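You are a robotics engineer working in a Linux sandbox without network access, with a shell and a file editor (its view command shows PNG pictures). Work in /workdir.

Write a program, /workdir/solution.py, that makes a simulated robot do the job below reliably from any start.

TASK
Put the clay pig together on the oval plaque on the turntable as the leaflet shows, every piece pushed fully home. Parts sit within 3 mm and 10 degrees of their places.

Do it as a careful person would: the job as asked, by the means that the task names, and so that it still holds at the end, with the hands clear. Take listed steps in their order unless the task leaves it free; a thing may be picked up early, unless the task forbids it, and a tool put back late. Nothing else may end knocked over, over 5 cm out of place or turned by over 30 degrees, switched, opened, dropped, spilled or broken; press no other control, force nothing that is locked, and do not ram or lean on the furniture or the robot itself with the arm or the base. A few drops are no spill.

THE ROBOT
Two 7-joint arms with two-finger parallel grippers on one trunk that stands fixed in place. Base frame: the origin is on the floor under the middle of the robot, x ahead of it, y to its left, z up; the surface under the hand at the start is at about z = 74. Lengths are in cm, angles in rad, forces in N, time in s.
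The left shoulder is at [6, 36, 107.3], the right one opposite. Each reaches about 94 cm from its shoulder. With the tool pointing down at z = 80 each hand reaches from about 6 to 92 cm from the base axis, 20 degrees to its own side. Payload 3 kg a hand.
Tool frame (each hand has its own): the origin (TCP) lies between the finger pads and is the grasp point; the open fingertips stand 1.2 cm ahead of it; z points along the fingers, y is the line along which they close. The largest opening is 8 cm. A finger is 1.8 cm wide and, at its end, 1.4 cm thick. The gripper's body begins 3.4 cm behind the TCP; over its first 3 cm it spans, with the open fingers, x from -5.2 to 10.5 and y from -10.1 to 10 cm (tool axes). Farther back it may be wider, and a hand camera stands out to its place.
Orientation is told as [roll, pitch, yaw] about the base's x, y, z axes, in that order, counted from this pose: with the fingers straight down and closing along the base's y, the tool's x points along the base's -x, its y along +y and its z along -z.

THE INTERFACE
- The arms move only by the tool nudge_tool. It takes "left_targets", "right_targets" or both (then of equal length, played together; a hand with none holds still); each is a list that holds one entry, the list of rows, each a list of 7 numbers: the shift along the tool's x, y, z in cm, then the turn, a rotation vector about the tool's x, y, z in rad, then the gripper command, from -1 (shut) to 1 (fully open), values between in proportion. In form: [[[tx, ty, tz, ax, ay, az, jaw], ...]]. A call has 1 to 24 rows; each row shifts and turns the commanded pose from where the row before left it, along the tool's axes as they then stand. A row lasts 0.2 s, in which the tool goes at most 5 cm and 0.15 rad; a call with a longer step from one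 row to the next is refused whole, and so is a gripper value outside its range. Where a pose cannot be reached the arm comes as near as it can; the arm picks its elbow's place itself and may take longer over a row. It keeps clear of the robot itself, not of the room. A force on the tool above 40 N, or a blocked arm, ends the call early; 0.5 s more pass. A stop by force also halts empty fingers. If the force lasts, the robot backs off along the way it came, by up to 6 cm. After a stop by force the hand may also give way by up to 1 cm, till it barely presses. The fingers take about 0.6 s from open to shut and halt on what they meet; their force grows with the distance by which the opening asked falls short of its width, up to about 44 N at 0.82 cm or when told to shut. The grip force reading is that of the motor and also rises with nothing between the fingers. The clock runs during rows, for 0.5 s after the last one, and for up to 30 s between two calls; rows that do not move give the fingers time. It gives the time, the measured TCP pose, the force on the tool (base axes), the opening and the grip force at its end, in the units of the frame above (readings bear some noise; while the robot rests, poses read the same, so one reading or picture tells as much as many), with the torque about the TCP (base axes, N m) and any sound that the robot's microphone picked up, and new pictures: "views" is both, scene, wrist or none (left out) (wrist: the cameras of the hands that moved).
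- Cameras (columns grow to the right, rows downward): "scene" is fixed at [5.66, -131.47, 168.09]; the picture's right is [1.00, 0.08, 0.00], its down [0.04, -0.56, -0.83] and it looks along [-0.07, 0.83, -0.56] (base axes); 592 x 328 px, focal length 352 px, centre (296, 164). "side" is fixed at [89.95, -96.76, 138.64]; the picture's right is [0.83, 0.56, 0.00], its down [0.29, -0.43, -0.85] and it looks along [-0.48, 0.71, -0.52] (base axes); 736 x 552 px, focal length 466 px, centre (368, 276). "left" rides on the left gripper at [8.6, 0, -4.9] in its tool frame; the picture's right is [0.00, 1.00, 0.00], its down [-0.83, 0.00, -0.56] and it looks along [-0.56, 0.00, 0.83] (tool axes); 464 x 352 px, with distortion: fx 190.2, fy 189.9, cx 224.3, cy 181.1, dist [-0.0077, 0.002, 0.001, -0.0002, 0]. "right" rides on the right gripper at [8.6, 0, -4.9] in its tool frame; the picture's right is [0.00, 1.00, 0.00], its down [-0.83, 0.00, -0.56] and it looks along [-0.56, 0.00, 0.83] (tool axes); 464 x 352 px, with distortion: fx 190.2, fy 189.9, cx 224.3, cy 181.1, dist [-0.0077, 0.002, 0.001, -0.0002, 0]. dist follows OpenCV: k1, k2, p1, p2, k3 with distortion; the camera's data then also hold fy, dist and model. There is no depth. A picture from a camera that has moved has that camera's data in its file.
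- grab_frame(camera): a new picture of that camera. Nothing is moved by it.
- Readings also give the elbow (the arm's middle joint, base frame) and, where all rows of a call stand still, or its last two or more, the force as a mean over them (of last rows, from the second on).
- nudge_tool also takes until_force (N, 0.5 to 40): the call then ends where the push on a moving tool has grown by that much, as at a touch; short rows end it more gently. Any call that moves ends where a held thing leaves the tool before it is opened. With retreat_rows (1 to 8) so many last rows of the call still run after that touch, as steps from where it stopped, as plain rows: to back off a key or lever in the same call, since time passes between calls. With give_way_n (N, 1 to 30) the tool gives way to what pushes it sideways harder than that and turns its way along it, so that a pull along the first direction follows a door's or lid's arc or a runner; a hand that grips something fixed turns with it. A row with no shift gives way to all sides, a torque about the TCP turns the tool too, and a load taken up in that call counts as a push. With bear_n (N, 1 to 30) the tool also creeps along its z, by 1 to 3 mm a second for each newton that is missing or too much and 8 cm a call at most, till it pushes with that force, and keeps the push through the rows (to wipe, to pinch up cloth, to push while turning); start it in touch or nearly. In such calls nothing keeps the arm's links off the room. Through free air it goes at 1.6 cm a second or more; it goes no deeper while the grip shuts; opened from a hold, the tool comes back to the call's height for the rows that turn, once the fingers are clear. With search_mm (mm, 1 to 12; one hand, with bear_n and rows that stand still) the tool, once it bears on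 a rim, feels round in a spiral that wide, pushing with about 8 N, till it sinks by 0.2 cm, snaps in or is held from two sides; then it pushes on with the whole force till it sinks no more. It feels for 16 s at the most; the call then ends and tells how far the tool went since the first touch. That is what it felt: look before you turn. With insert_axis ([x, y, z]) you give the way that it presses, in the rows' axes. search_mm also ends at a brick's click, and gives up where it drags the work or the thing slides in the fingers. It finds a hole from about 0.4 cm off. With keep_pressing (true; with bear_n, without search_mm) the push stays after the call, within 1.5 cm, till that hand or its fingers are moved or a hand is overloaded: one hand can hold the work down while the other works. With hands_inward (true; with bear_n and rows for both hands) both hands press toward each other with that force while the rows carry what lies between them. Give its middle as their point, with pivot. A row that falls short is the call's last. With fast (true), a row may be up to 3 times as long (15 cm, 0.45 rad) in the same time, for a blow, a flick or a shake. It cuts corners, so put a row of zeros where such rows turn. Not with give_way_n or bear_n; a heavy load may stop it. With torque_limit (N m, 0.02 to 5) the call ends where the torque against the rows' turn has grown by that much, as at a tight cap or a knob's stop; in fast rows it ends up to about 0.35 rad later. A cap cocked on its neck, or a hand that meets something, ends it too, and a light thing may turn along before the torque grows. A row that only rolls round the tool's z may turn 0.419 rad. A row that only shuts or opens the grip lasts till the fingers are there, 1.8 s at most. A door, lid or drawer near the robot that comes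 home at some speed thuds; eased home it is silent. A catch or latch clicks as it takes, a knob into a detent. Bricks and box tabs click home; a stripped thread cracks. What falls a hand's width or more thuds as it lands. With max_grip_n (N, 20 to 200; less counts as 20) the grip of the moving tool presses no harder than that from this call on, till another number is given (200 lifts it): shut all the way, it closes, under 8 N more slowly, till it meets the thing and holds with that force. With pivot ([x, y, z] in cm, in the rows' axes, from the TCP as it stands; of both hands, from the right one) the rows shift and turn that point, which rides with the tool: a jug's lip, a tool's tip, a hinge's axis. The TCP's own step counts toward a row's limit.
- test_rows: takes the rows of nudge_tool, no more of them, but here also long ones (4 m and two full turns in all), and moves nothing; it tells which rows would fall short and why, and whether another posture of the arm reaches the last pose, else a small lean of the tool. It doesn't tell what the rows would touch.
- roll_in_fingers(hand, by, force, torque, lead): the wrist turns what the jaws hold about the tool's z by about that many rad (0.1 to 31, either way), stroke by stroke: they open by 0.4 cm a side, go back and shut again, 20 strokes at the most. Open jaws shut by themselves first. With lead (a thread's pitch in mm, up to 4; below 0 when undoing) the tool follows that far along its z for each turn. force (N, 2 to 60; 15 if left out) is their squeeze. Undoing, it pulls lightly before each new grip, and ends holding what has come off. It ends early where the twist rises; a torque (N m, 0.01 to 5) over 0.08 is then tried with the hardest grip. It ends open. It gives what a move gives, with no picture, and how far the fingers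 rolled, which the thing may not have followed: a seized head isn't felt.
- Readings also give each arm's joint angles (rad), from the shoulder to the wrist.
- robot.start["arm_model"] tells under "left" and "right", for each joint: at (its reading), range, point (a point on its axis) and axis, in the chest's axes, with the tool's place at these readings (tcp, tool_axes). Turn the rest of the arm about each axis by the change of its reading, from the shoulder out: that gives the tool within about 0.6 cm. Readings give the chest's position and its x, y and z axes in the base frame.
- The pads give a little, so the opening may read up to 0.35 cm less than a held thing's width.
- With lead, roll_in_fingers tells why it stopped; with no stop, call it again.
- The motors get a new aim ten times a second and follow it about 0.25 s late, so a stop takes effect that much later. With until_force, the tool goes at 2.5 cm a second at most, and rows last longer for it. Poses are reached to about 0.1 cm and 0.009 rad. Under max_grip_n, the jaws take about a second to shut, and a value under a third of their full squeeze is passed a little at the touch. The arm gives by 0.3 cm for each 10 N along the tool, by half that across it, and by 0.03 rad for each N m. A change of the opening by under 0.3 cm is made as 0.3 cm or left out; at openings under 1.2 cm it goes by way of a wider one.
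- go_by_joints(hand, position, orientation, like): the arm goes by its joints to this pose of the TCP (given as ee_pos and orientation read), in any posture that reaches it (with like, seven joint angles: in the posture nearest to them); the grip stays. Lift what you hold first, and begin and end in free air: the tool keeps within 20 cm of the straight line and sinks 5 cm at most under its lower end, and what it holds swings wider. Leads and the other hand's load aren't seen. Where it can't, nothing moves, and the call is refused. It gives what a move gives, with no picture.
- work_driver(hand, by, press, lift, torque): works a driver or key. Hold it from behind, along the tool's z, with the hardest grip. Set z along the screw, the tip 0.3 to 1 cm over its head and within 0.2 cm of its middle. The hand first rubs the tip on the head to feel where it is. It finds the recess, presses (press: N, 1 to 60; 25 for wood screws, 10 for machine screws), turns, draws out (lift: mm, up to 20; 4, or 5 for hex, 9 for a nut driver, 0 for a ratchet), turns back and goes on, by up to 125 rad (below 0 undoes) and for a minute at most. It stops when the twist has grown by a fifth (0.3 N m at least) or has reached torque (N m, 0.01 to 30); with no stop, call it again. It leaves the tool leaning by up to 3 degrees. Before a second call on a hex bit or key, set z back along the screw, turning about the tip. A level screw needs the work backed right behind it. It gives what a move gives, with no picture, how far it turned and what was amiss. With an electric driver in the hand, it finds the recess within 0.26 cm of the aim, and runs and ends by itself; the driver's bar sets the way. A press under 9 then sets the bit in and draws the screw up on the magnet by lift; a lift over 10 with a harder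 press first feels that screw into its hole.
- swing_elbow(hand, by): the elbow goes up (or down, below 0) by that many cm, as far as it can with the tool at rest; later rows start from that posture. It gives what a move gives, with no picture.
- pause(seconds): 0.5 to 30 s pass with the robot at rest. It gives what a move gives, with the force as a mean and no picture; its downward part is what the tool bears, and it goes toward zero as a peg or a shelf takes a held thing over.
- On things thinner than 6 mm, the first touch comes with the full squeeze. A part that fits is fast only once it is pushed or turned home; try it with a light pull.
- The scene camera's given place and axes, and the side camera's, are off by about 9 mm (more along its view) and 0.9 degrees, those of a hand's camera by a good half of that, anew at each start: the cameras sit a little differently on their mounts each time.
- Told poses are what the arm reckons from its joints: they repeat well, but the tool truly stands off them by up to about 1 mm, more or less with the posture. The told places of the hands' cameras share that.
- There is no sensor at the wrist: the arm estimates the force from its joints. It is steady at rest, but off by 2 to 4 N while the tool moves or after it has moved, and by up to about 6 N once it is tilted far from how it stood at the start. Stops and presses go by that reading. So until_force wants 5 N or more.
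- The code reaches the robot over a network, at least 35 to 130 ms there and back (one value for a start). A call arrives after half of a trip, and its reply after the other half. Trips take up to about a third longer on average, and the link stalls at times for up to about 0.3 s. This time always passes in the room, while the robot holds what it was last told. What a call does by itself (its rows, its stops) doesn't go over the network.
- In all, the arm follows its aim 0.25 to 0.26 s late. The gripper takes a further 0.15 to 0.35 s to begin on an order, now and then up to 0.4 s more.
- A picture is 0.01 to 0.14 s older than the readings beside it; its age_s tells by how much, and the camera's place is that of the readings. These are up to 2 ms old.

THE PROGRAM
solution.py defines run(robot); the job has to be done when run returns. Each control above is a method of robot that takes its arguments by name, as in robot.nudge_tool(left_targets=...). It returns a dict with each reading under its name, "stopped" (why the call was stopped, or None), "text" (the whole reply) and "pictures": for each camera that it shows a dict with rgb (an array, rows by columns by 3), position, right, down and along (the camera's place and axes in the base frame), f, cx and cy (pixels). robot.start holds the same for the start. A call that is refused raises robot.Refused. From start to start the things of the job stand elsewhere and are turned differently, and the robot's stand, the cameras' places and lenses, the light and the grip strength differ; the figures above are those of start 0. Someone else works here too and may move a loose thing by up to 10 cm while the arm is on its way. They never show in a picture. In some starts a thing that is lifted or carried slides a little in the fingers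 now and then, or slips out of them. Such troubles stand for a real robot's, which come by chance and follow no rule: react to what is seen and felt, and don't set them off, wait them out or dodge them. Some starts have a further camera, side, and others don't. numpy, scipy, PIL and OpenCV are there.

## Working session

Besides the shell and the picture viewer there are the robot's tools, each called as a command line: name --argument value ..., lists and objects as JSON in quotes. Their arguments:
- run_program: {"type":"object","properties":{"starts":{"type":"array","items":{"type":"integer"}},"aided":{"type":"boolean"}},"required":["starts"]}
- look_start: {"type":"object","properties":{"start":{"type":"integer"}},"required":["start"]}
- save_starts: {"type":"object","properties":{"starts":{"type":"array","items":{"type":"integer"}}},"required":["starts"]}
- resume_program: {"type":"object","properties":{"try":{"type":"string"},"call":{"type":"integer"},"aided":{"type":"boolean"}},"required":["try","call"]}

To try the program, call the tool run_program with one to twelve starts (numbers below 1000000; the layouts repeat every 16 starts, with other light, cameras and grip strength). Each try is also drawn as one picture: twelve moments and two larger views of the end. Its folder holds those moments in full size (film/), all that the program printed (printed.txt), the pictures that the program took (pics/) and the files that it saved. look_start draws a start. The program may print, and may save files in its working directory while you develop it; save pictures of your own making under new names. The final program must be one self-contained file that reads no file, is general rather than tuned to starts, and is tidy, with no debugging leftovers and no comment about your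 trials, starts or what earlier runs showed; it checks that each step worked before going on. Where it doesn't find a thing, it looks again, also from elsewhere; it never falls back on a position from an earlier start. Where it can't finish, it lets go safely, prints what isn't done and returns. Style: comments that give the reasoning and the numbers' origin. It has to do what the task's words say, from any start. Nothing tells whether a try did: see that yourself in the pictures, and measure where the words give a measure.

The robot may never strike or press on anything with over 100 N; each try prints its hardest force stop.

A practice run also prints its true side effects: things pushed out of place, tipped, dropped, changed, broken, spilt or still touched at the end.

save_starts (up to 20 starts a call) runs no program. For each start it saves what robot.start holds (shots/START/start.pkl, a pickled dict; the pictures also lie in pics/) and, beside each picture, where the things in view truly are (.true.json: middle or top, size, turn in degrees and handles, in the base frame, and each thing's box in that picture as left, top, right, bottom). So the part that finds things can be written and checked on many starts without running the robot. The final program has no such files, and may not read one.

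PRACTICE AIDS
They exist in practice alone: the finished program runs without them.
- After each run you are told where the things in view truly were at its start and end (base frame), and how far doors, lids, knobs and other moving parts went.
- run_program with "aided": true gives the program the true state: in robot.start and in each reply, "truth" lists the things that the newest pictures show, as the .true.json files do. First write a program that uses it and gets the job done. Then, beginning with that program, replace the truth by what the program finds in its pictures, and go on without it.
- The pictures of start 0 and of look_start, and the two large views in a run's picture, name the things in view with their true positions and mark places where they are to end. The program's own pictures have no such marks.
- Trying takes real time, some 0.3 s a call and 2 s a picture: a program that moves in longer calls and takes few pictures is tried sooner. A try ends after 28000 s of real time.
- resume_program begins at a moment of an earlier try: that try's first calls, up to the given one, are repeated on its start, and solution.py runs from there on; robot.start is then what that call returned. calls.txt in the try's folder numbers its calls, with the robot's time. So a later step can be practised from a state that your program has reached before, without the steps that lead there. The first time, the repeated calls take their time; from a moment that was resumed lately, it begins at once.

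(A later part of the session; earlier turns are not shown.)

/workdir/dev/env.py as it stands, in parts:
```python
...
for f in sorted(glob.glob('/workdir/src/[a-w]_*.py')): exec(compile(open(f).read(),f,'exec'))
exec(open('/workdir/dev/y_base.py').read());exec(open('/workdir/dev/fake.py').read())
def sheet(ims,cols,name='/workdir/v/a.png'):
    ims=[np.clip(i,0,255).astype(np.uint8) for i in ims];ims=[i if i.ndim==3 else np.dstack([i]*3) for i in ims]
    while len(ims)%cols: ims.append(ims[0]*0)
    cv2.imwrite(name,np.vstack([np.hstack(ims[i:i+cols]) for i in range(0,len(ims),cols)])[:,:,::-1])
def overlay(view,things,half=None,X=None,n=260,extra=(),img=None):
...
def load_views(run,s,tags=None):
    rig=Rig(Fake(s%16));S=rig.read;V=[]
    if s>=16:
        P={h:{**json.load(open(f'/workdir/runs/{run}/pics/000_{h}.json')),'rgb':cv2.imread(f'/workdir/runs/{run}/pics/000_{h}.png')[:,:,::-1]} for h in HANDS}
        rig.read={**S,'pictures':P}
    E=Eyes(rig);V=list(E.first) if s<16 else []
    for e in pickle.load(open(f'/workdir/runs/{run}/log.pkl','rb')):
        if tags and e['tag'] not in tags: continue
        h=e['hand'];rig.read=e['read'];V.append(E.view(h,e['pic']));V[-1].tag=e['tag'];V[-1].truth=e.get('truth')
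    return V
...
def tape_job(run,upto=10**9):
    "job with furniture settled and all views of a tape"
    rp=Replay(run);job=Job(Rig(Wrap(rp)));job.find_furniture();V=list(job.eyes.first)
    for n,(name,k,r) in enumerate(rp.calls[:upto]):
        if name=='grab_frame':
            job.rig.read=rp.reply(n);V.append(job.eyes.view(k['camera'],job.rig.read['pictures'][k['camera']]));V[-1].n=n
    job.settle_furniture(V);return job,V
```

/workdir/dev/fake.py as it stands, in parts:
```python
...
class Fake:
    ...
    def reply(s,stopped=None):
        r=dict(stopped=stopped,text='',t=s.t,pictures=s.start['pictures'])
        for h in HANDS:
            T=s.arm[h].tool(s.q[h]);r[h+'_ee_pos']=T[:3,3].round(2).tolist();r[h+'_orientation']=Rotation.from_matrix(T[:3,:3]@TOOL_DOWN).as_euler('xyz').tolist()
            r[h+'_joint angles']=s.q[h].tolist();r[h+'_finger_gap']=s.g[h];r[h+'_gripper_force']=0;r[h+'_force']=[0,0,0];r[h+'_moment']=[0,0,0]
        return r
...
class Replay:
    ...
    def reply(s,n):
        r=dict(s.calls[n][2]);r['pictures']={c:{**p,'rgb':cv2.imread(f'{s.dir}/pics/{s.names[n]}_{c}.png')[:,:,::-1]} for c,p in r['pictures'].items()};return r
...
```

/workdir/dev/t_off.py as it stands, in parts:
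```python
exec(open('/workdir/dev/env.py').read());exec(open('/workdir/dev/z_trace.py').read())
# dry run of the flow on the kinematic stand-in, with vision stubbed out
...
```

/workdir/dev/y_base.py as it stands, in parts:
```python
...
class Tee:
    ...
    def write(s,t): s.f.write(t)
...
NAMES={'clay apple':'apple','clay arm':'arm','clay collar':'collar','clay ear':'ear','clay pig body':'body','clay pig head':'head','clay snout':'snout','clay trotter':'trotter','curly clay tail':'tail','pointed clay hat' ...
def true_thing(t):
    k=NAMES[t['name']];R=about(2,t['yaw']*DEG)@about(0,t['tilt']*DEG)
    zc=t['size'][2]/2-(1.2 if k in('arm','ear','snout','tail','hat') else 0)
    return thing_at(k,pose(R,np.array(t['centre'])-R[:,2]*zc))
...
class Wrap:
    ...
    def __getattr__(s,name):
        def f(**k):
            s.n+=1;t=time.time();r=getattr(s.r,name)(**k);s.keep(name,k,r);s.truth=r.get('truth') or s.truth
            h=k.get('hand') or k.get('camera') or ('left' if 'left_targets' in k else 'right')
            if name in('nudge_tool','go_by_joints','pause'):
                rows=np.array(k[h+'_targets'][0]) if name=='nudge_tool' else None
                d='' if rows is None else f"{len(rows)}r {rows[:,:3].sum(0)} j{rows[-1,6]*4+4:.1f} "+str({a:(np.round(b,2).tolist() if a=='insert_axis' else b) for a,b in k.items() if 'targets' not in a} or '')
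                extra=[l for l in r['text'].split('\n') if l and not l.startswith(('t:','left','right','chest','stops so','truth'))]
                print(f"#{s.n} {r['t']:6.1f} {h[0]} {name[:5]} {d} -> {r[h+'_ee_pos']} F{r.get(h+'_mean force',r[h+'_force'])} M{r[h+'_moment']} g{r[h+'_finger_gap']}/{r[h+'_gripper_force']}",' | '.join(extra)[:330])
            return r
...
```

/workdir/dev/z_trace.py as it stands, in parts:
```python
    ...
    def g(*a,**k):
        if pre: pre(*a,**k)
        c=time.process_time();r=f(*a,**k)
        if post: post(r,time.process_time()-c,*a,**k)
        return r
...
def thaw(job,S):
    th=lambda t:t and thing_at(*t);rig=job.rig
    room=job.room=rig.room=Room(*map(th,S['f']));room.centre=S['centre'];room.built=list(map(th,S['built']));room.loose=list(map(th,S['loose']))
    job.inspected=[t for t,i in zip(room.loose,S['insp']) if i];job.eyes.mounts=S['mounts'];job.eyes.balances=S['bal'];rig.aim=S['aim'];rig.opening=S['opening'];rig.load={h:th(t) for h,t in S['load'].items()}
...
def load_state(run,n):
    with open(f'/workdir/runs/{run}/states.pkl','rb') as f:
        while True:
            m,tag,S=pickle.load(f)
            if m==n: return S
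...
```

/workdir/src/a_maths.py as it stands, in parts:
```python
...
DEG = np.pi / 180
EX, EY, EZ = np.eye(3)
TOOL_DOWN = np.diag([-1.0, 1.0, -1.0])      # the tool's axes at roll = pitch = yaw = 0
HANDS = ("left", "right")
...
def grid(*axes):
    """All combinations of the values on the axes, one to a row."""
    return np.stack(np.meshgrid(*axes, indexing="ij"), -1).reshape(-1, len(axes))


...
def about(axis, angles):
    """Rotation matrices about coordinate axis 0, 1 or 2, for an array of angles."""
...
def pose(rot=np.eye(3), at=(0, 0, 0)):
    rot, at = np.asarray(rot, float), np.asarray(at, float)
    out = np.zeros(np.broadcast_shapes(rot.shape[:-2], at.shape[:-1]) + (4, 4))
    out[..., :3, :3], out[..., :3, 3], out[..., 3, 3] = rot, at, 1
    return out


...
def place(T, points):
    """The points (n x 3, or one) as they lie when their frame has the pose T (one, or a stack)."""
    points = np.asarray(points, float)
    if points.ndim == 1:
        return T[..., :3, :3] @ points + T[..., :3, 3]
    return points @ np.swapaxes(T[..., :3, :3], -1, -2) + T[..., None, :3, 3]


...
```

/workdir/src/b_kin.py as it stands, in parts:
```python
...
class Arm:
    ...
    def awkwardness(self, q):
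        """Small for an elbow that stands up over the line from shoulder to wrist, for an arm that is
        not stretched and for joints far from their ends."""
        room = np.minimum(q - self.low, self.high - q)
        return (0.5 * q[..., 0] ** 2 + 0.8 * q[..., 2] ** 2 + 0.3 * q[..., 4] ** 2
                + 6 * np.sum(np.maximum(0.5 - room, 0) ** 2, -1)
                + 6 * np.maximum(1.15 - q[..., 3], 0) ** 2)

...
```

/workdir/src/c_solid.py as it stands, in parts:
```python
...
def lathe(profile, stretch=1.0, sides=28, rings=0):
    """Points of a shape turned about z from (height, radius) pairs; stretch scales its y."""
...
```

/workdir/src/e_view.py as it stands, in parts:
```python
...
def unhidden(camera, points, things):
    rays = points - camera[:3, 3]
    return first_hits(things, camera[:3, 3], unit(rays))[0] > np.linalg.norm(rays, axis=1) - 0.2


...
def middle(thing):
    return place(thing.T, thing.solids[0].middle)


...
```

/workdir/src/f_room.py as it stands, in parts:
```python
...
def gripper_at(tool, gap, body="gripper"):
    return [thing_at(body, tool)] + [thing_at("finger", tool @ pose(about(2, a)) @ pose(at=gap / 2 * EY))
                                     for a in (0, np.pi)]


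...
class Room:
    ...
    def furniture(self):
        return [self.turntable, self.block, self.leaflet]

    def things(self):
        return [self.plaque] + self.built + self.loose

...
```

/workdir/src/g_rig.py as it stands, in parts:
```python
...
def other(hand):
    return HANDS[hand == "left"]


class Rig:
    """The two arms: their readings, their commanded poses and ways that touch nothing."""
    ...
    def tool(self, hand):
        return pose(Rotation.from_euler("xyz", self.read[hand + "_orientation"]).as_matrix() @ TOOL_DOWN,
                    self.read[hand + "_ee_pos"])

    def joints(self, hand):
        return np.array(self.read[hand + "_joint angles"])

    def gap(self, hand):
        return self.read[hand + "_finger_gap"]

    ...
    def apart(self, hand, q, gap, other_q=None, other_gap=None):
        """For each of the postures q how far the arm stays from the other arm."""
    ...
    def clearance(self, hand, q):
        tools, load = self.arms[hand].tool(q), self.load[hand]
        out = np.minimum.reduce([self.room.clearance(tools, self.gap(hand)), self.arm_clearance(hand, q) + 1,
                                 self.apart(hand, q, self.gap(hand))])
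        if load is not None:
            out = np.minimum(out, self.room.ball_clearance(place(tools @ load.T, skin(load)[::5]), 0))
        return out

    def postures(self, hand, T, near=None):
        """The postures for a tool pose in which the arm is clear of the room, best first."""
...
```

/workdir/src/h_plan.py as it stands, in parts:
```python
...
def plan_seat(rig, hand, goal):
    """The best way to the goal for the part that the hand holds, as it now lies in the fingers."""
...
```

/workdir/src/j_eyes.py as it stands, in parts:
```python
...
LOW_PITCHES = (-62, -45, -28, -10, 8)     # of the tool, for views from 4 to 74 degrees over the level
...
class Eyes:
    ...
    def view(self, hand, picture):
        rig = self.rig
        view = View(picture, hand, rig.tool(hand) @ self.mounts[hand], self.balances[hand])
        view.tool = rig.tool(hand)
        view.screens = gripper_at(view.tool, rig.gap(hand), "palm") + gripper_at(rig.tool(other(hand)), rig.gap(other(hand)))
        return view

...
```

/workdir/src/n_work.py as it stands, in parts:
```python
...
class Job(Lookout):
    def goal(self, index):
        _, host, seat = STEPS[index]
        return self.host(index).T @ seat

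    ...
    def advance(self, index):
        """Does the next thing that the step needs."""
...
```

```bash
cd /workdir; export OPENBLAS_NUM_THREADS=1; cat >> dev/env.py <<'E'
exec(open('/workdir/dev/z_trace.py').read())
def states(run):
    out=[]
    with open(f'/workdir/runs/{run}/states.pkl','rb') as f:
        try:
            while True: out.append(pickle.load(f))
        except EOFError: return out
def job_at(run,n,fake=False,tag=None):
    "the job as it was at the last snapshot at or before call n; replays from there, or moves a stand-in"
    run=glob.glob(f'/workdir/runs/*{run}')[-1].split('/')[-1]
    m,tag,S=[s for s in states(run) if s[0]<=n and tag in(None,s[1])][-1];rp=Replay(run);w=Wrap(rp);job=Job(Rig(w));thaw(job,S);rp.n=w.n=m;job.rig.read=rp.reply(m);job.rp=rp
    for k in range(m+1): w.truth=rp.calls[k][2].get('truth') or w.truth
    if fake:
        fk=Fake(0);fk.q={h:job.rig.joints(h) for h in HANDS};fk.g={h:job.rig.gap(h) for h in HANDS};fk.width=lambda h:fk.g[h] if job.rig.load[h] else 0;w.r=fk
    return job
def view_at(job,n):
    name,k,_=job.rp.calls[n];job.rig.read=job.rp.reply(n);return job.eyes.view(k['camera'],job.rig.read['pictures'][k['camera']])
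E
cat > /tmp/t1.py <<'E'
exec(open('/workdir/dev/env.py').read())
import collections
for run,n,index in(('016_start5',160,2),('016_start5',262,5),('016_start5',321,7),('016_start5',549,12),('016_start6',107,1)):
    job=job_at(run,n,True,'gauge');rig=job.rig;hand=[h for h in HANDS if rig.load[h]][0];o=other(hand);goal=job.goal(index);reach=plan_seat(rig,hand,goal);stroke=1.25
    points = place(goal, np.r_[lathe([(0.3, 0.6), (stroke + 0.3, 0.6)], sides=4), [(0, 0, stroke + 1.5)]])
    mount=job.eyes.mounts[o];yaw_, pitch, side = grid(np.arange(0, 360, 30), LOW_PITCHES, [0, -25, 25]).T
    rot = about(2, yaw_ * DEG) @ about(1, pitch * DEG) @ TOOL_DOWN
    for dist in(17,22,27):
        sight = about(1, -24 * DEG) @ about(0, side * DEG) @ EZ * dist + mount[:3, 3]
        tools = pose(rot, points.mean(0) - (rot @ sight[..., None])[..., 0]);C=collections.Counter()
        scr=rig.room.furniture()+rig.room.things()+gripper_at(reach.T,rig.gap(hand))
        for T in tools:
            if unhidden(T@mount,points,scr).mean()<.3: C['hid']+=1;continue
            if rig.room.clearance(T[None],8)[0]<1.5: C['room']+=1;continue
            q=rig.postures(o,T)
            if not len(q): C['reach']+=1;continue
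            for th in reach.run[:-1]: q=q[rig.apart(o,q,8,th,rig.gap(hand)+.8)>1.5] if len(q) else q
            if not len(q): C['apart']+=1;continue
            C['ok' if rig.arms[o].awkwardness(q[0])<4 else 'awk']+=1
        print(run,n,hand,dist,dict(C))
E
python3 /tmp/t1.py
```

```text
016_start5 160 left 17 {'apart': 50, 'hid': 119, 'reach': 3, 'room': 8}
016_start5 160 left 22 {'ok': 8, 'apart': 41, 'hid': 119, 'reach': 9, 'room': 3}
016_start5 160 left 27 {'ok': 20, 'apart': 29, 'hid': 119, 'reach': 6, 'room': 6}
016_start5 262 right 17 {'apart': 44, 'hid': 127, 'reach': 9}
016_start5 262 right 22 {'ok': 8, 'apart': 27, 'hid': 127, 'reach': 14, 'room': 1, 'awk': 3}
016_start5 262 right 27 {'ok': 16, 'hid': 126, 'apart': 19, 'reach': 15, 'room': 2, 'awk': 2}
016_start5 321 right 17 {'hid': 133, 'reach': 28, 'room': 12, 'apart': 7}
016_start5 321 right 22 {'hid': 136, 'reach': 21, 'room': 18, 'apart': 4, 'ok': 1}
016_start5 321 right 27 {'hid': 144, 'reach': 18, 'room': 14, 'ok': 4}
016_start5 549 right 17 {'hid': 120, 'apart': 34, 'reach': 26}
016_start5 549 right 22 {'hid': 119, 'ok': 6, 'apart': 28, 'reach': 26, 'awk': 1}
016_start5 549 right 27 {'hid': 119, 'ok': 17, 'apart': 14, 'reach': 25, 'room': 3, 'awk': 2}
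016_start6 107 left 17 {'hid': 116, 'room': 9, 'apart': 52, 'reach': 3}
016_start6 107 left 22 {'hid': 117, 'apart': 49, 'ok': 6, 'reach': 8}
016_start6 107 left 27 {'hid': 116, 'ok': 22, 'apart': 31, 'room': 5, 'reach': 6}
```

```bash
cd /workdir; ./lg 016_start1 | cut -c1-330 | tail -22; ./lg 016_start2 0 300| cut -c1-330
```

```text
body@52: seat:c1.1 .66 n2[1 -1 108][0 0 -1]T[1 1 107] 2d .64 n2[-1 1 90][0 0 0]T[0 2 90] 2d .64 n2[0 -1 91][0 0 0]T[1 0 91] 1d .64 n2[0 0 91][0 0 0]T[0 2 91] 1d .60 n2[0 -1 80][0 0 0]T[1 0 80] 1d .45 n2[0 -1 0][-1 0 1]T[1 0 1] 1d
apple@76: inspect .83 move:lc3.0 .82 .77
apple@90: seat:c0.9 .81 n2[-1 3 32][2 3 0]T[0 2 33] 0d .77 n2[-1 0 17][-1 -1 0]T[-1 -1 18] 3d .80 n2[0 0 17][-1 -1 0]T[1 -1 18] 2d .79 n2[-1 1 6][1 1 0]T[1 1 7] 1d .76 n2[-2 0 0][1 1 0]T[0 0 2] 1d
trotter@112: inspect .73 .73 inspect .71 .71 move:lc5.1 move:- .78 .74 .75
trotter@135: seat:c1.4 .75 .76 n1[0 2 34][0 0 0]T[0 -1 32] 2d .62 .62 n1[0 0 16][2 0 0]T[0 -3 15] 2d !#141 stopped in row 2 (left hand): the force on the tool changed ! .62 .62 n1[-1 -1 14][3 0 -1]T[0 -4 13] 1d !#143 stopped in row 3 (left hand): the force on the tool changed ! .60 .58 n1[-1 -1 16][-2 1 0]T[-1 -4 14] 4d
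trotter@146: move:- make_room shift:lc19.3 .73 .33 lay_down .77 !#161 stopped in row 6 (left hand): the force on the tool changed ! search parts []
trotter@167: inspect .32 <Step 4: the trotter is not where it was seen> search parts []
trotter@180: inspect .79 .78 move:- make_room move:rc6.1 shift:lc11.7 .78 .55 lay_down .80 search parts []
trotter@201: inspect .67 .67 move:lc5.6 .70 .66 .68
trotter@215: seat:c2.2 .75 .76 n1[0 0 34][-1 0 0]T[0 -2 32] 1d .50 .48 n1[0 -2 16][-9 -1 -5]T[0 -2 15] 2d .60 .59 n1[-1 0 17][5 0 2]T[0 0 18] 11d .54 .55 n1[1 1 16][3 -1 1]T[2 -1 16] 6d .49 .52 n1[0 -1 18][-8 0 -6]T[0 -1 17] 3d .40 .42 n1[-1 3 7][7 0 4]T[0 0 6] 11d .44 n1[0 2 2][0 0 -2]T[0 0 1] 3d
arm@232: inspect .72 inspect <Step 5: the robot refused a move: it found no way there; nothing moved>
arm@242: inspect <Step 5: the robot refused a move: it found no way there; nothing moved>
arm@245: inspect <Step 5: the robot refused a move: it found no way there; nothing moved>
arm@248: inspect <Step 5: the robot refused a move: it found no way there; nothing moved>
arm@251: inspect <Step 5: the robot refused a move: it found no way there; nothing moved>
arm@254: inspect <Step 5: the robot refused a move: it found no way there; nothing moved>
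arm@257: inspect <Step 5: the robot refused a move: it found no way there; nothing moved>
arm@260: inspect <Step 5: the robot refused a move: it found no way there; nothing moved>
arm@263: inspect <Step 5: the robot refused a move: it found no way there; nothing moved>
arm@266: inspect <Step 5: the robot refused a move: it found no way there; nothing moved>
arm@269: inspect <Step 5: the robot refused a move: it found no way there; nothing moved>
arm@272: inspect <Step 5: the robot refused a move: it found no way there; nothing moved> <END 4 337.4 44.218485105>
 parts []
body@39: inspect .79 move:lc4.2 .70 .69
body@54: seat:c1.0 <Step 1: the robot refused a move: it found no way there; nothing moved>
body@57: seat:c1.0 .68 n2[0 -1 107][0 0 0]T[0 0 107] 0d .65 n2[0 0 91][0 0 0]T[0 1 90] 0d .63 n2[0 -1 81][0 0 0]T[0 0 81] 1d .51 n2[0 -1 0][-2 0 0]T[0 0 1] 0d
apple@74: inspect .81 move:lc3.7 .74 .77
apple@89: seat:c1.1 .79 n1[-1 0 32][1 -1 0]T[-1 0 33] 2d .79 n1[0 0 16][0 0 0]T[1 0 17] 2d .79 n1[0 1 6][1 1 0]T[0 0 7] 2d .81 n1[0 0 0][0 0 0]T[0 0 2] 3d
trotter@102: inspect .64 .64 inspect .71 .71 move:- move:lc5.1 .72 .67 .68
trotter@122: seat:c1.4 .67 .68 n1[1 3 33][2 -1 2]T[0 2 32] 6d .62 .63 n1[0 1 17][4 -1 0]T[0 -2 16] 3d .69 .70 n1[0 -1 17][-2 0 1]T[0 -3 16] 2d .62 .66 n1[0 1 15][1 0 -1]T[0 -2 14] 2d .74 .70 n1[0 0 16][0 0 0]T[0 -3 15] 2d !#134 stopped in row 3 (left hand): the force on the tool changed ! .67 .66 n1[1 0 15][0 0 0]T[0 -2 14] 2d !
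trotter@139: move:- make_room shift:lc25.7 .66 .28 .27 lay_down .63 .74 search parts []
trotter@158: inspect .67 .67 move:- make_room shift:lc26.2 .63 .32 .32 lay_down .70 .71 search parts []
trotter@183: inspect .86 .86 move:- make_room move:lc6.0 shift:lc9.6 .81 .63 lay_down .79 !#198 stopped in row 6 (left hand): the force on the tool changed ! search parts []
trotter@204: inspect .72 .72 move:lc5.9 .73 .69 .72
trotter@218: seat:c1.7 .73 .73 n1[0 1 30][1 0 2]T[0 -2 29] 0d .55 .55 n1[1 -1 16][-2 0 -1]T[1 -2 15] 1d .61 .58 n1[0 0 16][2 0 -1]T[0 -3 16] 1d !#227 stopped in row 3 (left hand): the force on the tool changed ! .61 .61 n1[0 0 14][1 0 1]T[0 -3 14] 1d !#229 stopped in row 3 (left hand): the force on the tool changed ! .59 .46 n1[
arm@232: inspect .77 inspect .79 move:- move:rc9.2 .78 .76
arm@249: seat:c0.8 .76 n1[0 0 35][0 2 0]T[0 0 36] 7d .72 n1[1 -1 17][0 -1 0]T[0 -1 17] 7d .78 n1[1 -1 17][0 0 0]T[-1 0 16] 6d .78 n1[0 0 16][-1 0 0]T[-2 0 15] 6d .55 n1[0 0 6][1 -1 0]T[-1 -1 5] 5d .50 n1[0 0 2][0 -3 0]T[-1 0 2] 3d
arm@267: move:- make_room shift:- shift:rc4.3 shift:- shift:rc4.9 .68 .53 lay_down .34 search parts []
arm@285: move:- make_room move:rc7.5 shift:rc5.1 .76 <Step 6: the grip on the arm failed> search parts []
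arm@301: inspect
```

```bash
cd /workdir; export OPENBLAS_NUM_THREADS=1; sed -n '238,246p' runs/016_start1/calls.txt; ./lg 016_start1 236 246 -v | cut -c1-150; ./lg 016_start2 52 59 -v | cut -c1-150; python3 - <<'E'
exec(open('/workdir/dev/env.py').read())
for run,a,b in(('016_start1',238,243),('016_start2',53,58)):
    rp=Replay(run)
    for n in range(a,b):
        name,k,r=rp.calls[n];h=k.get('hand','left');print(n,name,h,np.array(k.get('like',[])),np.array(r['left_joint angles']),np.array(r['right_joint angles']))
E
```

```text
238 318.7 s go_by_joints
239 318.7 s grab_frame
240 320.5 s go_by_joints
241 320.6 s grab_frame
242 321.9 s go_by_joints
243 321.9 s grab_frame
244 323.2 s go_by_joints
245 323.2 s grab_frame
246 324.5 s go_by_joints
#236 317.2 r go_by -> [40.27, -23.76, 84.5] F[0.2, -0.3, 1.4] M[0.09, 0.01, 0.01] g8.0/0.0
#238 318.7 r go_by -> [40.26, -11.44, 84.5] F[-0.1, -0.8, -0.2] M[0.1, 0.02, 0.12] g8.0/0.0
refit arm 0.72 v2 0.0s
confirm arm [38.23 -17.96 76.74] [-0 0 1] [err arm [0.3 0.4 0.7] 0d]
-- inspect ['arm']
#240 320.5 r go_by -> [39.85, -23.28, 84.44] F[-0.2, 2.3, -0.3] M[-0.32, -0.06, 0.01] g8.0/0.0
Step 5: the robot refused a move: it found no way there; nothing moved
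== step 4 arm call 242 t 320
-- inspect ['arm']
#243 321.9 r go_by -> [39.86, -23.25, 84.44] F[-0.2, 2.3, -0.3] M[-0.31, -0.06, 0.01] g8.0/0.0
Step 5: the robot refused a move: it found no way there; nothing moved
== step 4 arm call 245 t 322
-- inspect ['arm']
#246 323.2 r go_by -> [39.85, -23.25, 84.44] F[-0.2, 2.3, -0.4] M[-0.3, -0.06, 0.01] g8.0/0.1
Step 5: the robot refused a move: it found no way there; nothing moved
== step 4 arm call 248 t 323
-- inspect ['arm']

#52 93.3 l nudge 1r [0 0 0] j0.0 -> [67.08, 13.24, 78.02] F[-1.67, 1.14, -1.68] M[-0.35, 0.02, 0.12] g5.44/32.2
#53 94.7 l nudge 4r [3.85 -0.05 -3.93] j0.0 -> [67.13, 13.31, 83.49] F[-0.6, 3.0, -4.2] M[-0.52, 0.04, 0.32] g5.44/32.0
refit body 0.69 v1 0.3s
load [-2.1 0.07 2.31] [0.71 0.01 -0.71] [err body [-0.2 0.3 0.2] 0d x0]
== step 0 body call 54 t 95
plan_seat 0.0s el45/az-120/cam-120 c1.0
#55 96.3 l go_by -> [68.56, 15.79, 94.38] F[-1.5, 1.9, -2.1] M[-0.37, -0.07, 0.24] g5.44/31.5
#56 97.8 l go_by -> [61.43, -9.88, 96.02] F[-1.4, 1.4, -3.3] M[-0.34, 0.06, 0.1] g5.44/31.9
Step 1: the robot refused a move: it found no way there; nothing moved
== step 0 body call 57 t 98
plan_seat 0.0s el45/az-120/cam-120 c1.0
#58 100.3 l go_by -> [61.44, -9.88, 96.06] F[-1.4, 1.3, -3.2] M[-0.29, 0.05, 0.09] g5.44/31.8
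#59 104.1 r go_by -> [48.48, -10.1, 108.05] F[-0.6, -1.4, 2.6] M[0.17, 0.05, 0.17] g7.99/0.1

238 go_by_joints right [ 0.25  0.11  0.3   2.71 -0.61  0.22  1.13] [-0.01 -0.74  0.09  2.71  0.07  1.17  0.03] [ 0.26  0.11  0.3   2.71 -0.6   0.23  1.13]Traceback (most recent call last):
  File "<stdin>", line 5, in <module>
KeyError: 'left_joint angles'
```

```bash
cd /workdir; export OPENBLAS_NUM_THREADS=1; python3 - <<'E'
def sub(f,a,b,n=1):
    s=open(f).read();assert s.count(a)>=1,(f,a);open(f,'w').write(s.replace(a,b) if n==0 else s.replace(a,b,n))
sub('/workdir/dev/y_base.py',"            s.n+=1;t=time.time();r=getattr(s.r,name)(**k);","""            try: r=getattr(s.r,name)(**k)
            except s.Refused as e: print('Refused',name,{a:np.round(b,2).tolist() if isinstance(b,list) else b for a,b in k.items()},e);raise
            s.n+=1;""")
E
cat > /tmp/t1.py <<'E'
exec(open('/workdir/dev/env.py').read())
for run,n,i in(('016_start1',232,4),('016_start2',54,0)):
    job=job_at(run,n,False,'advance');rig=job.rig
    def hop(h,T,q,f=rig.hop): print(h,rig.joints(h),'->',q,T[:3,3]);f(h,T,q)
    rig.hop=hop
    try: job.advance(i)
    except End as e: print('end',e.args[:2])
    except Exception as e: print(repr(e))
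print(rig.arms['right'].low,rig.arms['right'].high)
E
python3 /tmp/t1.py | grep -v "^#" | head -20
```

```text
left [ 0.49  0.51  0.3   1.94 -0.3   0.69 -2.1 ] -> [ 0.47  0.32  0.35  1.9  -0.19  0.92 -2.18] [50.49 -7.93 98.83]
left [ 0.44  0.32  0.38  1.9  -0.2   0.92 -2.17] -> [ 0.21 -0.21  0.24  2.31 -0.06  1.05 -1.07] [ 49.4   16.36 107.06]
left [ 0.27 -0.21  0.18  2.31 -0.08  1.04 -1.06] -> [-0.02 -0.74  0.1   2.71  0.07  1.17  0.03] [ 38.  33. 108.]
right [-0.01 -0.74  0.09  2.71  0.07  1.17  0.03] -> [ 0.28 -0.02 -0.03  2.91 -0.52  0.09  0.76] [ 40.17 -23.75  84.49]
right [ 0.22 -0.01  0.03  2.91 -0.52  0.09  0.77] -> [ 0.25  0.11  0.3   2.71 -0.61  0.22  1.13] [ 40.17 -11.49  84.49]
right [ 0.26  0.11  0.3   2.71 -0.6   0.23  1.13] -> [ 0.58 -0.02 -0.33  2.91 -0.57  0.09  0.82] [ 39.81 -23.24  84.49]
right [ 0.35 -0.02 -0.09  2.91 -0.55  0.09  0.79] -> [ 1.22 -0.2  -1.49  2.92 -1.12  0.17  0.82] [ 39.81 -35.51  84.49]
right [ 0.35 -0.02 -0.09  2.91 -0.55  0.09  0.8 ] -> [ 0.07 -0.74  0.02  2.71  0.01  1.17  0.08] [ 38. -33. 108.]
end (245, 'nudge_tool')
KeyError('left_finger_gap')
[-2.86 -1.73 -2.86  0.1  -2.86 -0.58 -3.65] [2.86 1.73 2.86 3.04 2.86 3.12 2.08]
```

```bash
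cd /workdir; export OPENBLAS_NUM_THREADS=1; cat > /tmp/t1.py <<'E'
exec(open('/workdir/dev/env.py').read())
ims=[]
for run,n,kind in(('016_start1',134,'trotter'),('016_start1',138,'trotter'),('016_start1',140,'trotter'),('016_start3',90,'apple')):
    job=job_at(run,n);
    ns=[m for m in range(n-3,n+6) if job.rp.calls[m][0]=='grab_frame'];n=min(ns,key=lambda m:abs(m-n));v=view_at(job,n)
    t=[t for t in map(true_thing,[x for x in job.rp.calls[n][2]['truth'] if x['name'] in NAMES]) if t.kind==kind];t=min(t,key=lambda t:np.linalg.norm(middle(t)-v.tool[:3,3]))
    ims+=[overlay(v,[],2.6,middle(t),n=300),overlay(v,[t],2.6,middle(t),n=300)]
sheet(ims,4)
E
python3 /tmp/t1.py
```

```text
Traceback (most recent call last):
  File "/tmp/t1.py", line 5, in <module>
    ns=[m for m in range(n-3,n+6) if job.rp.calls[m][0]=='grab_frame'];n=min(ns,key=lambda m:abs(m-n));v=view_at(job,n)
                                                                                                         ~~~~~~~^^^^^^^
  File "<string>", line 56, in view_at
  File "/workdir/src/j_eyes.py", line 25, in view
    view = View(picture, hand, rig.tool(hand) @ self.mounts[hand], self.balances[hand])
                               ~~~~~~~~^^^^^^
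  File "/workdir/src/g_rig.py", line 29, in tool
    return pose(Rotation.from_euler("xyz", self.read[hand + "_orientation"]).as_matrix() @ TOOL_DOWN,
                                           ~~~~~~~~~^^^^^^^^^^^^^^^^^^^^^^^
KeyError: 'left_orientation'
```

View /workdir/v/a.png

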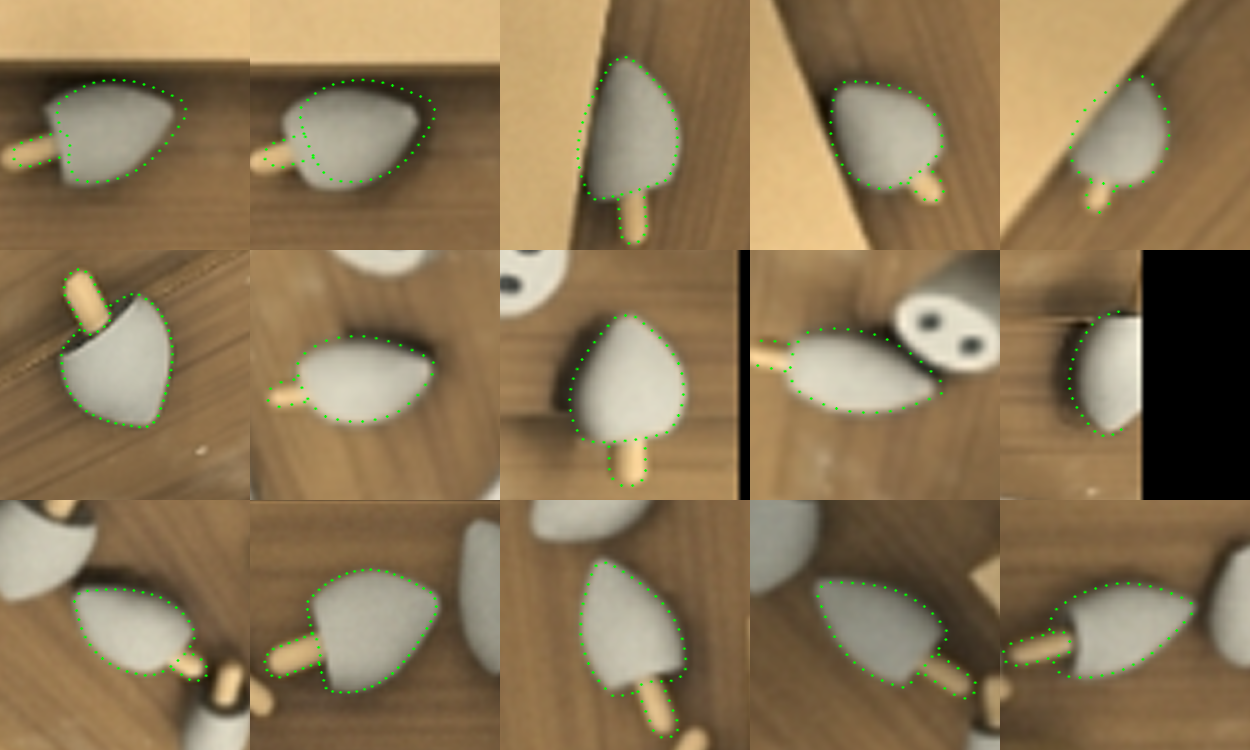

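```bash
cd /workdir; export OPENBLAS_NUM_THREADS=1; python3 - <<'E'
def sub(f,a,b,n=1):
    s=open(f).read();assert s.count(a)>=1,(f,a);open(f,'w').write(s.replace(a,b) if n==0 else s.replace(a,b,n))
f='/workdir/dev/env.py'
sub(f,"job.rig.read=rp.reply(m);job.rp=rp","job.rig.read=read_at(rp,m);job.rp=rp")
sub(f,"name,k,_=job.rp.calls[n];job.rig.read=job.rp.reply(n);return job.eyes.view(k['camera'],job.rig.read['pictures'][k['camera']])","name,k,_=job.rp.calls[n];job.rig.read=read_at(job.rp,n);v=job.eyes.view(k['camera'],job.rp.reply(n)['pictures'][k['camera']]);v.n=n;v.truth=[true_thing(x) for x in job.rp.calls[n][2].get('truth') or [] if x['name'] in NAMES];return v")
sub(f,"def job_at(","def read_at(rp,n): return [c[2] for c in rp.calls[:n+1] if 'left_orientation' in c[2]][-1]\ndef job_at(")
sub(f,"job.rig.read=rp.reply(n);V.append(job.eyes.view(k['camera'],job.rig.read['pictures'][k['camera']]));V[-1].n=n","job.rp=rp;V.append(view_at(job,n))")
E
python3 /tmp/t1.py; grep -c . runs/016_start1/calls.txt; python3 -c "
import pickle;f=open('/workdir/runs/016_start1/tape.pkl','rb');[pickle.load(f) for i in range(3)];print(pickle.load(f)[2].keys())"
```

```text
264
dict_keys(['stopped', 'text', 'taken', 'truth', 'pictures'])
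```

View /workdir/v/a.png

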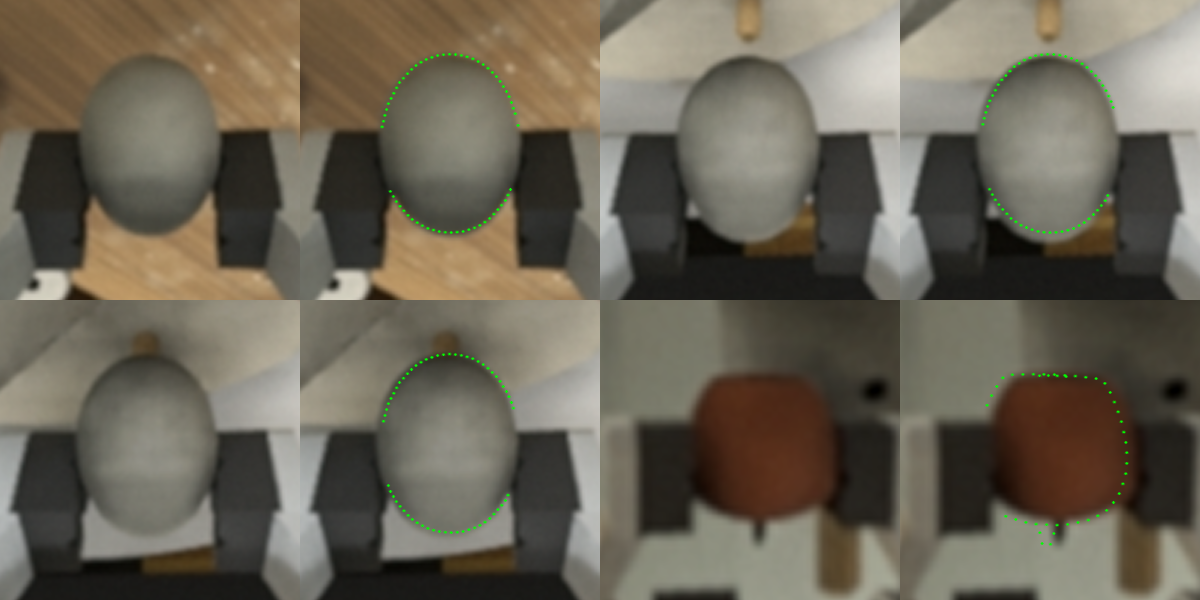

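```bash
cd /workdir; ./lg 016_start3 110 | cut -c1-260 | grep -v "seat:c.*n2.*n2.*n2" ; ./lg 016_start8 0 190| cut -c1-300; grep -h "grip on" -B8 runs/016_start[256]/log.txt | grep -E "nudge|confirm|plan_" | cut -c1-170 | head -20
```

```text
 .77 .78 inspect .52 .52 move:lc6.4 move:- .76 .67 .66
trotter@130: seat:c1.7 .74 .75 n1[-2 2 34][2 0 0]T[-2 1 34] 7d .65 .64 n1[0 0 17][-2 1 3]T[0 -2 16] 5d .75 .74 n1[0 0 17][4 0 -2]T[-1 -1 17] 6d .74 .74 n1[-1 0 17][-2 2 -1]T[-1 -1 16] 3d .65 .64 n1[0 2 6][0 1 0]T[0 0 6] 5d .73 .72 n1[0 2 1][0 -1 -2]T[0 0 2] 5d
trotter@145: move:- make_room shift:lc28.6 .52 .44 lay_down .74 !#159 the left forearm leant on something, up to 31 N | hardest pr! !#160 the left forearm leant on something, up to 31 N | hardest pr! !#161 the left forearm leant on something, up to 11 N | hard
trotter@161: !#162 hardest press of base, trunk or arm so far: 31 N! !#164 hardest press of base, trunk or arm so far: 31 N! !#166 hardest press of base, trunk or arm so far: 31 N! !#168 hardest press of base, trunk or arm so far: 31 N! !#170 hardest press of 
trotter@199: inspect !#200 hardest press of base, trunk or arm so far: 31 N! !#201 hardest press of base, trunk or arm so far: 31 N! !#202 hardest press of base, trunk or arm so far: 31 N! !#203 hardest press of base, trunk or arm so far: 31 N! !#205 hardest p
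trotter@224: inspect !#225 hardest press of base, trunk or arm so far: 31 N! !#227 hardest press of base, trunk or arm so far: 31 N! !#229 hardest press of base, trunk or arm so far: 31 N! .76 .76 move:lc8.7 !#231 hardest press of base, trunk or arm so far: 31
trotter@237: seat:c3.2 !#238 hardest press of base, trunk or arm so far: 31 N! !#239 hardest press of base, trunk or arm so far: 31 N! !#240 hardest press of base, trunk or arm so far: 31 N! .67 .69 n1[0 -2 33][1 1 2]T[0 2 33] 2d !#242 hardest press of base, t
arm@253: inspect !#254 hardest press of base, trunk or arm so far: 31 N! !#255 hardest press of base, trunk or arm so far: 31 N! !#257 hardest press of base, trunk or arm so far: 31 N! .81 inspect !#259 hardest press of base, trunk or arm so far: 31 N! !#261 h
arm@269: seat:c0.6 !#270 hardest press of base, trunk or arm so far: 31 N! !#271 hardest press of base, trunk or arm so far: 31 N! !#272 hardest press of base, trunk or arm so far: 31 N! !#273 hardest press of base, trunk or arm so far: 31 N! .80 n1[0 0 32][0 
arm@286: move:- make_room move:rc7.4 shift:rc5.8 !#287 hardest press of base, trunk or arm so far: 31 N! !#288 hardest press of base, trunk or arm so far: 31 N! !#289 hardest press of base, trunk or arm so far: 31 N! !#290 hardest press of base, trunk or arm s
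arm@301: inspect !#302 hardest press of base, trunk or arm so far: 31 N! !#304 hardest press of base, trunk or arm so far: 31 N! !#305 hardest press of base, trunk or arm so far: 31 N! .79 move:rc7.3 !#307 hardest press of base, trunk or arm so far: 31 N! !#30
arm@314: seat:c1.0 !#315 hardest press of base, trunk or arm so far: 31 N! !#316 hardest press of base, trunk or arm so far: 31 N! !#317 hardest press of base, trunk or arm so far: 31 N! !#318 hardest press of base, trunk or arm so far: 31 N! !#319 hardest pre
collar@341: inspect !#342 hardest press of base, trunk or arm so far: 31 N! !#343 hardest press of base, trunk or arm so far: 31 N! !#344 hardest press of base, trunk or arm so far: 31 N! !#346 hardest press of base, trunk or arm so far: 31 N! .85 move:lc5.7 !
collar@354: seat:c0.4 !#355 hardest press of base, trunk or arm so far: 31 N! !#356 hardest press of base, trunk or arm so far: 31 N! .84 n1[0 1 50][-1 0 0]T[0 0 51] 1d !#358 hardest press of base, trunk or arm so far: 31 N! .83 n1[1 1 35][0 0 0]T[2 0 37] 1d !
tail@369: inspect !#370 hardest press of base, trunk or arm so far: 31 N! !#371 hardest press of base, trunk or arm so far: 31 N! !#373 hardest press of base, trunk or arm so far: 31 N! .63 move:rc10.1 !#375 hardest press of base, trunk or arm so far: 31 N! !#
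tail@381: seat:c1.0 !#382 hardest press of base, trunk or arm so far: 31 N! !#383 hardest press of base, trunk or arm so far: 31 N! .70 n1[-2 -1 31][-5 0 0]T[-1 -1 29] 6d !#385 hardest press of base, trunk or arm so far: 31 N! .47 n1[0 -2 16][-1 1 0]T[1 -2 14]
head@396: inspect !#397 hardest press of base, trunk or arm so far: 31 N! !#398 hardest press of base, trunk or arm so far: 31 N! !#400 hardest press of base, trunk or arm so far: 31 N! .07 <Step 9: the head is not where it was seen> search !#402 hardest press
head@405: inspect !#406 hardest press of base, trunk or arm so far: 31 N! !#408 hardest press of base, trunk or arm so far: 31 N! .81 move:lc0.6 !#410 hardest press of base, trunk or arm so far: 31 N! !#411 hardest press of base, trunk or arm so far: 31 N! !#4
head@417: seat:c0.3 !#418 hardest press of base, trunk or arm so far: 31 N! !#419 hardest press of base, trunk or arm so far: 31 N! !#420 hardest press of base, trunk or arm so far: 31 N! !#421 hardest press of base, trunk or arm so far: 31 N! .59 n2[-1 4 39][
snout@441: inspect !#442 hardest press of base, trunk or arm so far: 31 N! !#443 hardest press of base, trunk or arm so far: 31 N! !#445 hardest press of base, trunk or arm so far: 31 N! .78 .78 move:rc6.0 !#447 hardest press of base, trunk or arm so far: 31 N
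snout@454: seat:c0.7 !#455 hardest press of base, trunk or arm so far: 31 N! !#456 hardest press of base, trunk or arm so far: 31 N! !#457 hardest press of base, trunk or arm so far: 31 N! !#458 hardest press of base, trunk or arm so far: 31 N! .80 .80 n2[0 0 
ear@472: inspect !#473 hardest press of base, trunk or arm so far: 31 N! !#474 hardest press of base, trunk or arm so far: 31 N! !#475 hardest press of base, trunk or arm so far: 31 N! !#477 hardest press of base, trunk or arm so far: 31 N! .85 inspect !#479 h
ear@492: seat:c4.0 !#493 hardest press of base, trunk or arm so far: 31 N! !#494 hardest press of base, trunk or arm so far: 31 N! !#495 hardest press of base, trunk or arm so far: 31 N! !#496 hardest press of base, trunk or arm so far: 31 N! !#497 hardest pre
ear@517: move:- make_room move:rc10.8 shift:rc5.8 !#518 hardest press of base, trunk or arm so far: 31 N! !#519 hardest press of base, trunk or arm so far: 31 N! !#520 hardest press of base, trunk or arm so far: 31 N! !#521 hardest press of base, trunk or arm 
ear@538: inspect !#539 hardest press of base, trunk or arm so far: 31 N! !#541 hardest press of base, trunk or arm so far: 31 N! .78 move:rc10.8 !#543 hardest press of base, trunk or arm so far: 31 N! !#544 hardest press of base, trunk or arm so far: 31 N! .64
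ear@549: seat:c3.5 !#550 hardest press of base, trunk or arm so far: 31 N! !#551 hardest press of base, trunk or arm so far: 31 N! !#552 hardest press of base, trunk or arm so far: 31 N! !#553 hardest press of base, trunk or arm so far: 31 N! !#554 hardest pre
hat@571: inspect !#572 hardest press of base, trunk or arm so far: 31 N! !#573 hardest press of base, trunk or arm so far: 31 N! !#574 hardest press of base, trunk or arm so far: 31 N! !#575 hardest press of base, trunk or arm so far: 31 N! !#577 hardest press
hat@587: seat:c0.5 !#588 hardest press of base, trunk or arm so far: 31 N! !#589 hardest press of base, trunk or arm so far: 31 N! !#590 hardest press of base, trunk or arm so far: 31 N! !#591 hardest press of base, trunk or arm so far: 31 N! .73 n2[-2 1 34][0
 parts []
body@37: inspect .78 move:lc4.1 .72 .71
body@52: seat:c0.6 .57 n2[0 -1 106][0 0 -1]T[0 -1 106] 0d .55 n2[0 0 91][-1 0 0]T[0 0 91] 0d .58 n2[0 -1 80][0 0 0]T[0 0 79] 1d .36 n2[0 -2 0][-1 -1 0]T[0 0 1] 1d
apple@69: inspect .79 move:lc3.1 .83 .73
apple@83: seat:c1.0 .79 n2[1 1 33][2 -2 0]T[0 1 34] 4d .79 n2[0 0 16][0 0 0]T[0 0 18] 2d .77 n2[0 0 6][0 0 0]T[0 0 8] 2d .78 n2[-1 0 0][2 1 0]T[0 0 2] 2d
trotter@101: inspect .64 .64 inspect .71 .71 move:lc7.4 move:lc5.1 .75 .70 .73
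trotter@126: seat:c1.3 .77 .78 n1[0 1 33][-2 0 -1]T[0 -2 32] 0d .65 .65 n1[0 0 16][2 0 0]T[0 -2 15] 3d !#133 stopped in row 2 (left hand): the force on the tool changed ! .60 .59 n1[0 0 14][1 0 -1]T[-1 -3 13] 2d !#135 stopped in row 3 (left hand): the force on the tool changed ! .63 .63 n1[-1 1 14][
trotter@138: move:lc7.4 .54 .48 .50
trotter@147: seat:c1.7 .75 .75 n1[0 0 33][1 0 2]T[0 -2 32] 3d .68 .68 n1[0 -1 16][0 0 2]T[0 -2 15] 2d .73 .73 n1[0 -1 17][-1 -3 -179]T[0 -2 17] 2d .73 .72 n1[2 -5 14][-1 -4 -177]T[21 -1 16] 3d .71 .71 n1[8 -1 16][-1 -1 -56]T[63 -17 17] 2d .70 .70 n1[6 -1 15][-1 -1 -57]T[63 -17 17] 2d .68 .68 n1[4 -1
arm@167: inspect .77 inspect .78 move:rc7.5 move:- .70 .71
arm@185: seat:c0.6 .76 n1[1 1 34][-2 2 0]T[-60 -5 -1] 123d .63 n1[-2 1 16][1 -3 0]T[-61 -20 9] 123d
   confirm arm [ 47.79 -47.23  75.76] [-0.38  0.92  0.  ] [err arm [ 0.4 -0.6  0.5] 1d]
#290  385.7 r nudge 7r [2.43 0.06 4.92] j4.6 {'until_force': 8} -> [47.9, -47.33, 76.41] F[-1.0, -2.4, -1.7] M[0.38, -0.1, 0.05] g4.57/0.1 
#291  387.6 r nudge 1r [0. 0. 0.] j0.0  -> [47.89, -47.29, 76.42] F[-0.74, -1.98, -1.64] M[0.31, -0.05, 0.05] g1.51/32.2 
#292  388.8 r nudge 1r [0. 0. 0.] j4.6  -> [47.88, -47.29, 76.42] F[-0.71, -1.89, -1.66] M[0.32, -0.06, 0.04] g4.61/0.1 
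#293  390.0 r nudge 3r [-2.43 -0.05 -4.92] j4.6  -> [46.62, -49.35, 81.23] F[-1.1, -0.9, -0.6] M[0.21, -0.07, 0.06] g4.61/0.0 
   confirm ear [ 75.45 -31.11  75.5 ] [ 0.9   0.43 -0.  ] [err ear [ 0.1  0.1 -0. ] 1d x1]
#465  634.0 r nudge 7r [ 2.4  -0.05  4.92] j4.3 {'until_force': 8} -> [75.61, -31.45, 76.28] F[-0.5, -0.9, 1.5] M[0.22, 0.07, -0.01] g4.35/0.1 
#466  635.7 r nudge 1r [0. 0. 0.] j0.0  -> [75.58, -31.4, 76.31] F[-0.13, -0.58, 1.26] M[0.24, -0.03, -0.12] g2.02/30.3 
#467  636.9 r nudge 1r [0. 0. 0.] j4.3  -> [75.58, -31.4, 76.31] F[-0.04, -0.53, 1.1] M[0.24, -0.03, -0.12] g4.33/0.1 
#468  638.1 r nudge 3r [-2.4   0.04 -4.92] j4.3  -> [77.86, -32.16, 81.19] F[-1.2, 0.1, -0.8] M[0.33, -0.05, -0.12] g4.33/0.0 
   confirm apple [49.79 32.12 76.05] [ 0.73 -0.68  0.02] [err apple [ 0.9 -0.8 -1. ] 89d]
#82  136.2 r nudge 8r [-3.44  0.54  4.22] j4.2 {'until_force': 8} -> [50.03, 31.61, 80.19] F[-2.5, -0.6, 0.0] M[0.17, -0.06, 0.04] g4.19/0.1 
#83  137.4 r nudge 1r [0. 0. 0.] j0.0  -> [50.0, 31.61, 80.19] F[-2.57, -0.49, -0.02] M[0.14, -0.1, 0.02] g0.0/25.3 
#84  138.8 r nudge 1r [0. 0. 0.] j4.2  -> [50.0, 31.61, 80.2] F[-2.57, -0.46, -0.02] M[0.15, -0.1, 0.02] g4.21/0.0 
#85  140.0 r nudge 3r [ 3.62 -0.33 -4.09] j4.2  -> [49.68, 31.65, 85.74] F[-2.3, 0.5, 2.4] M[-0.09, -0.3, -0.2] g4.21/0.0 
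```

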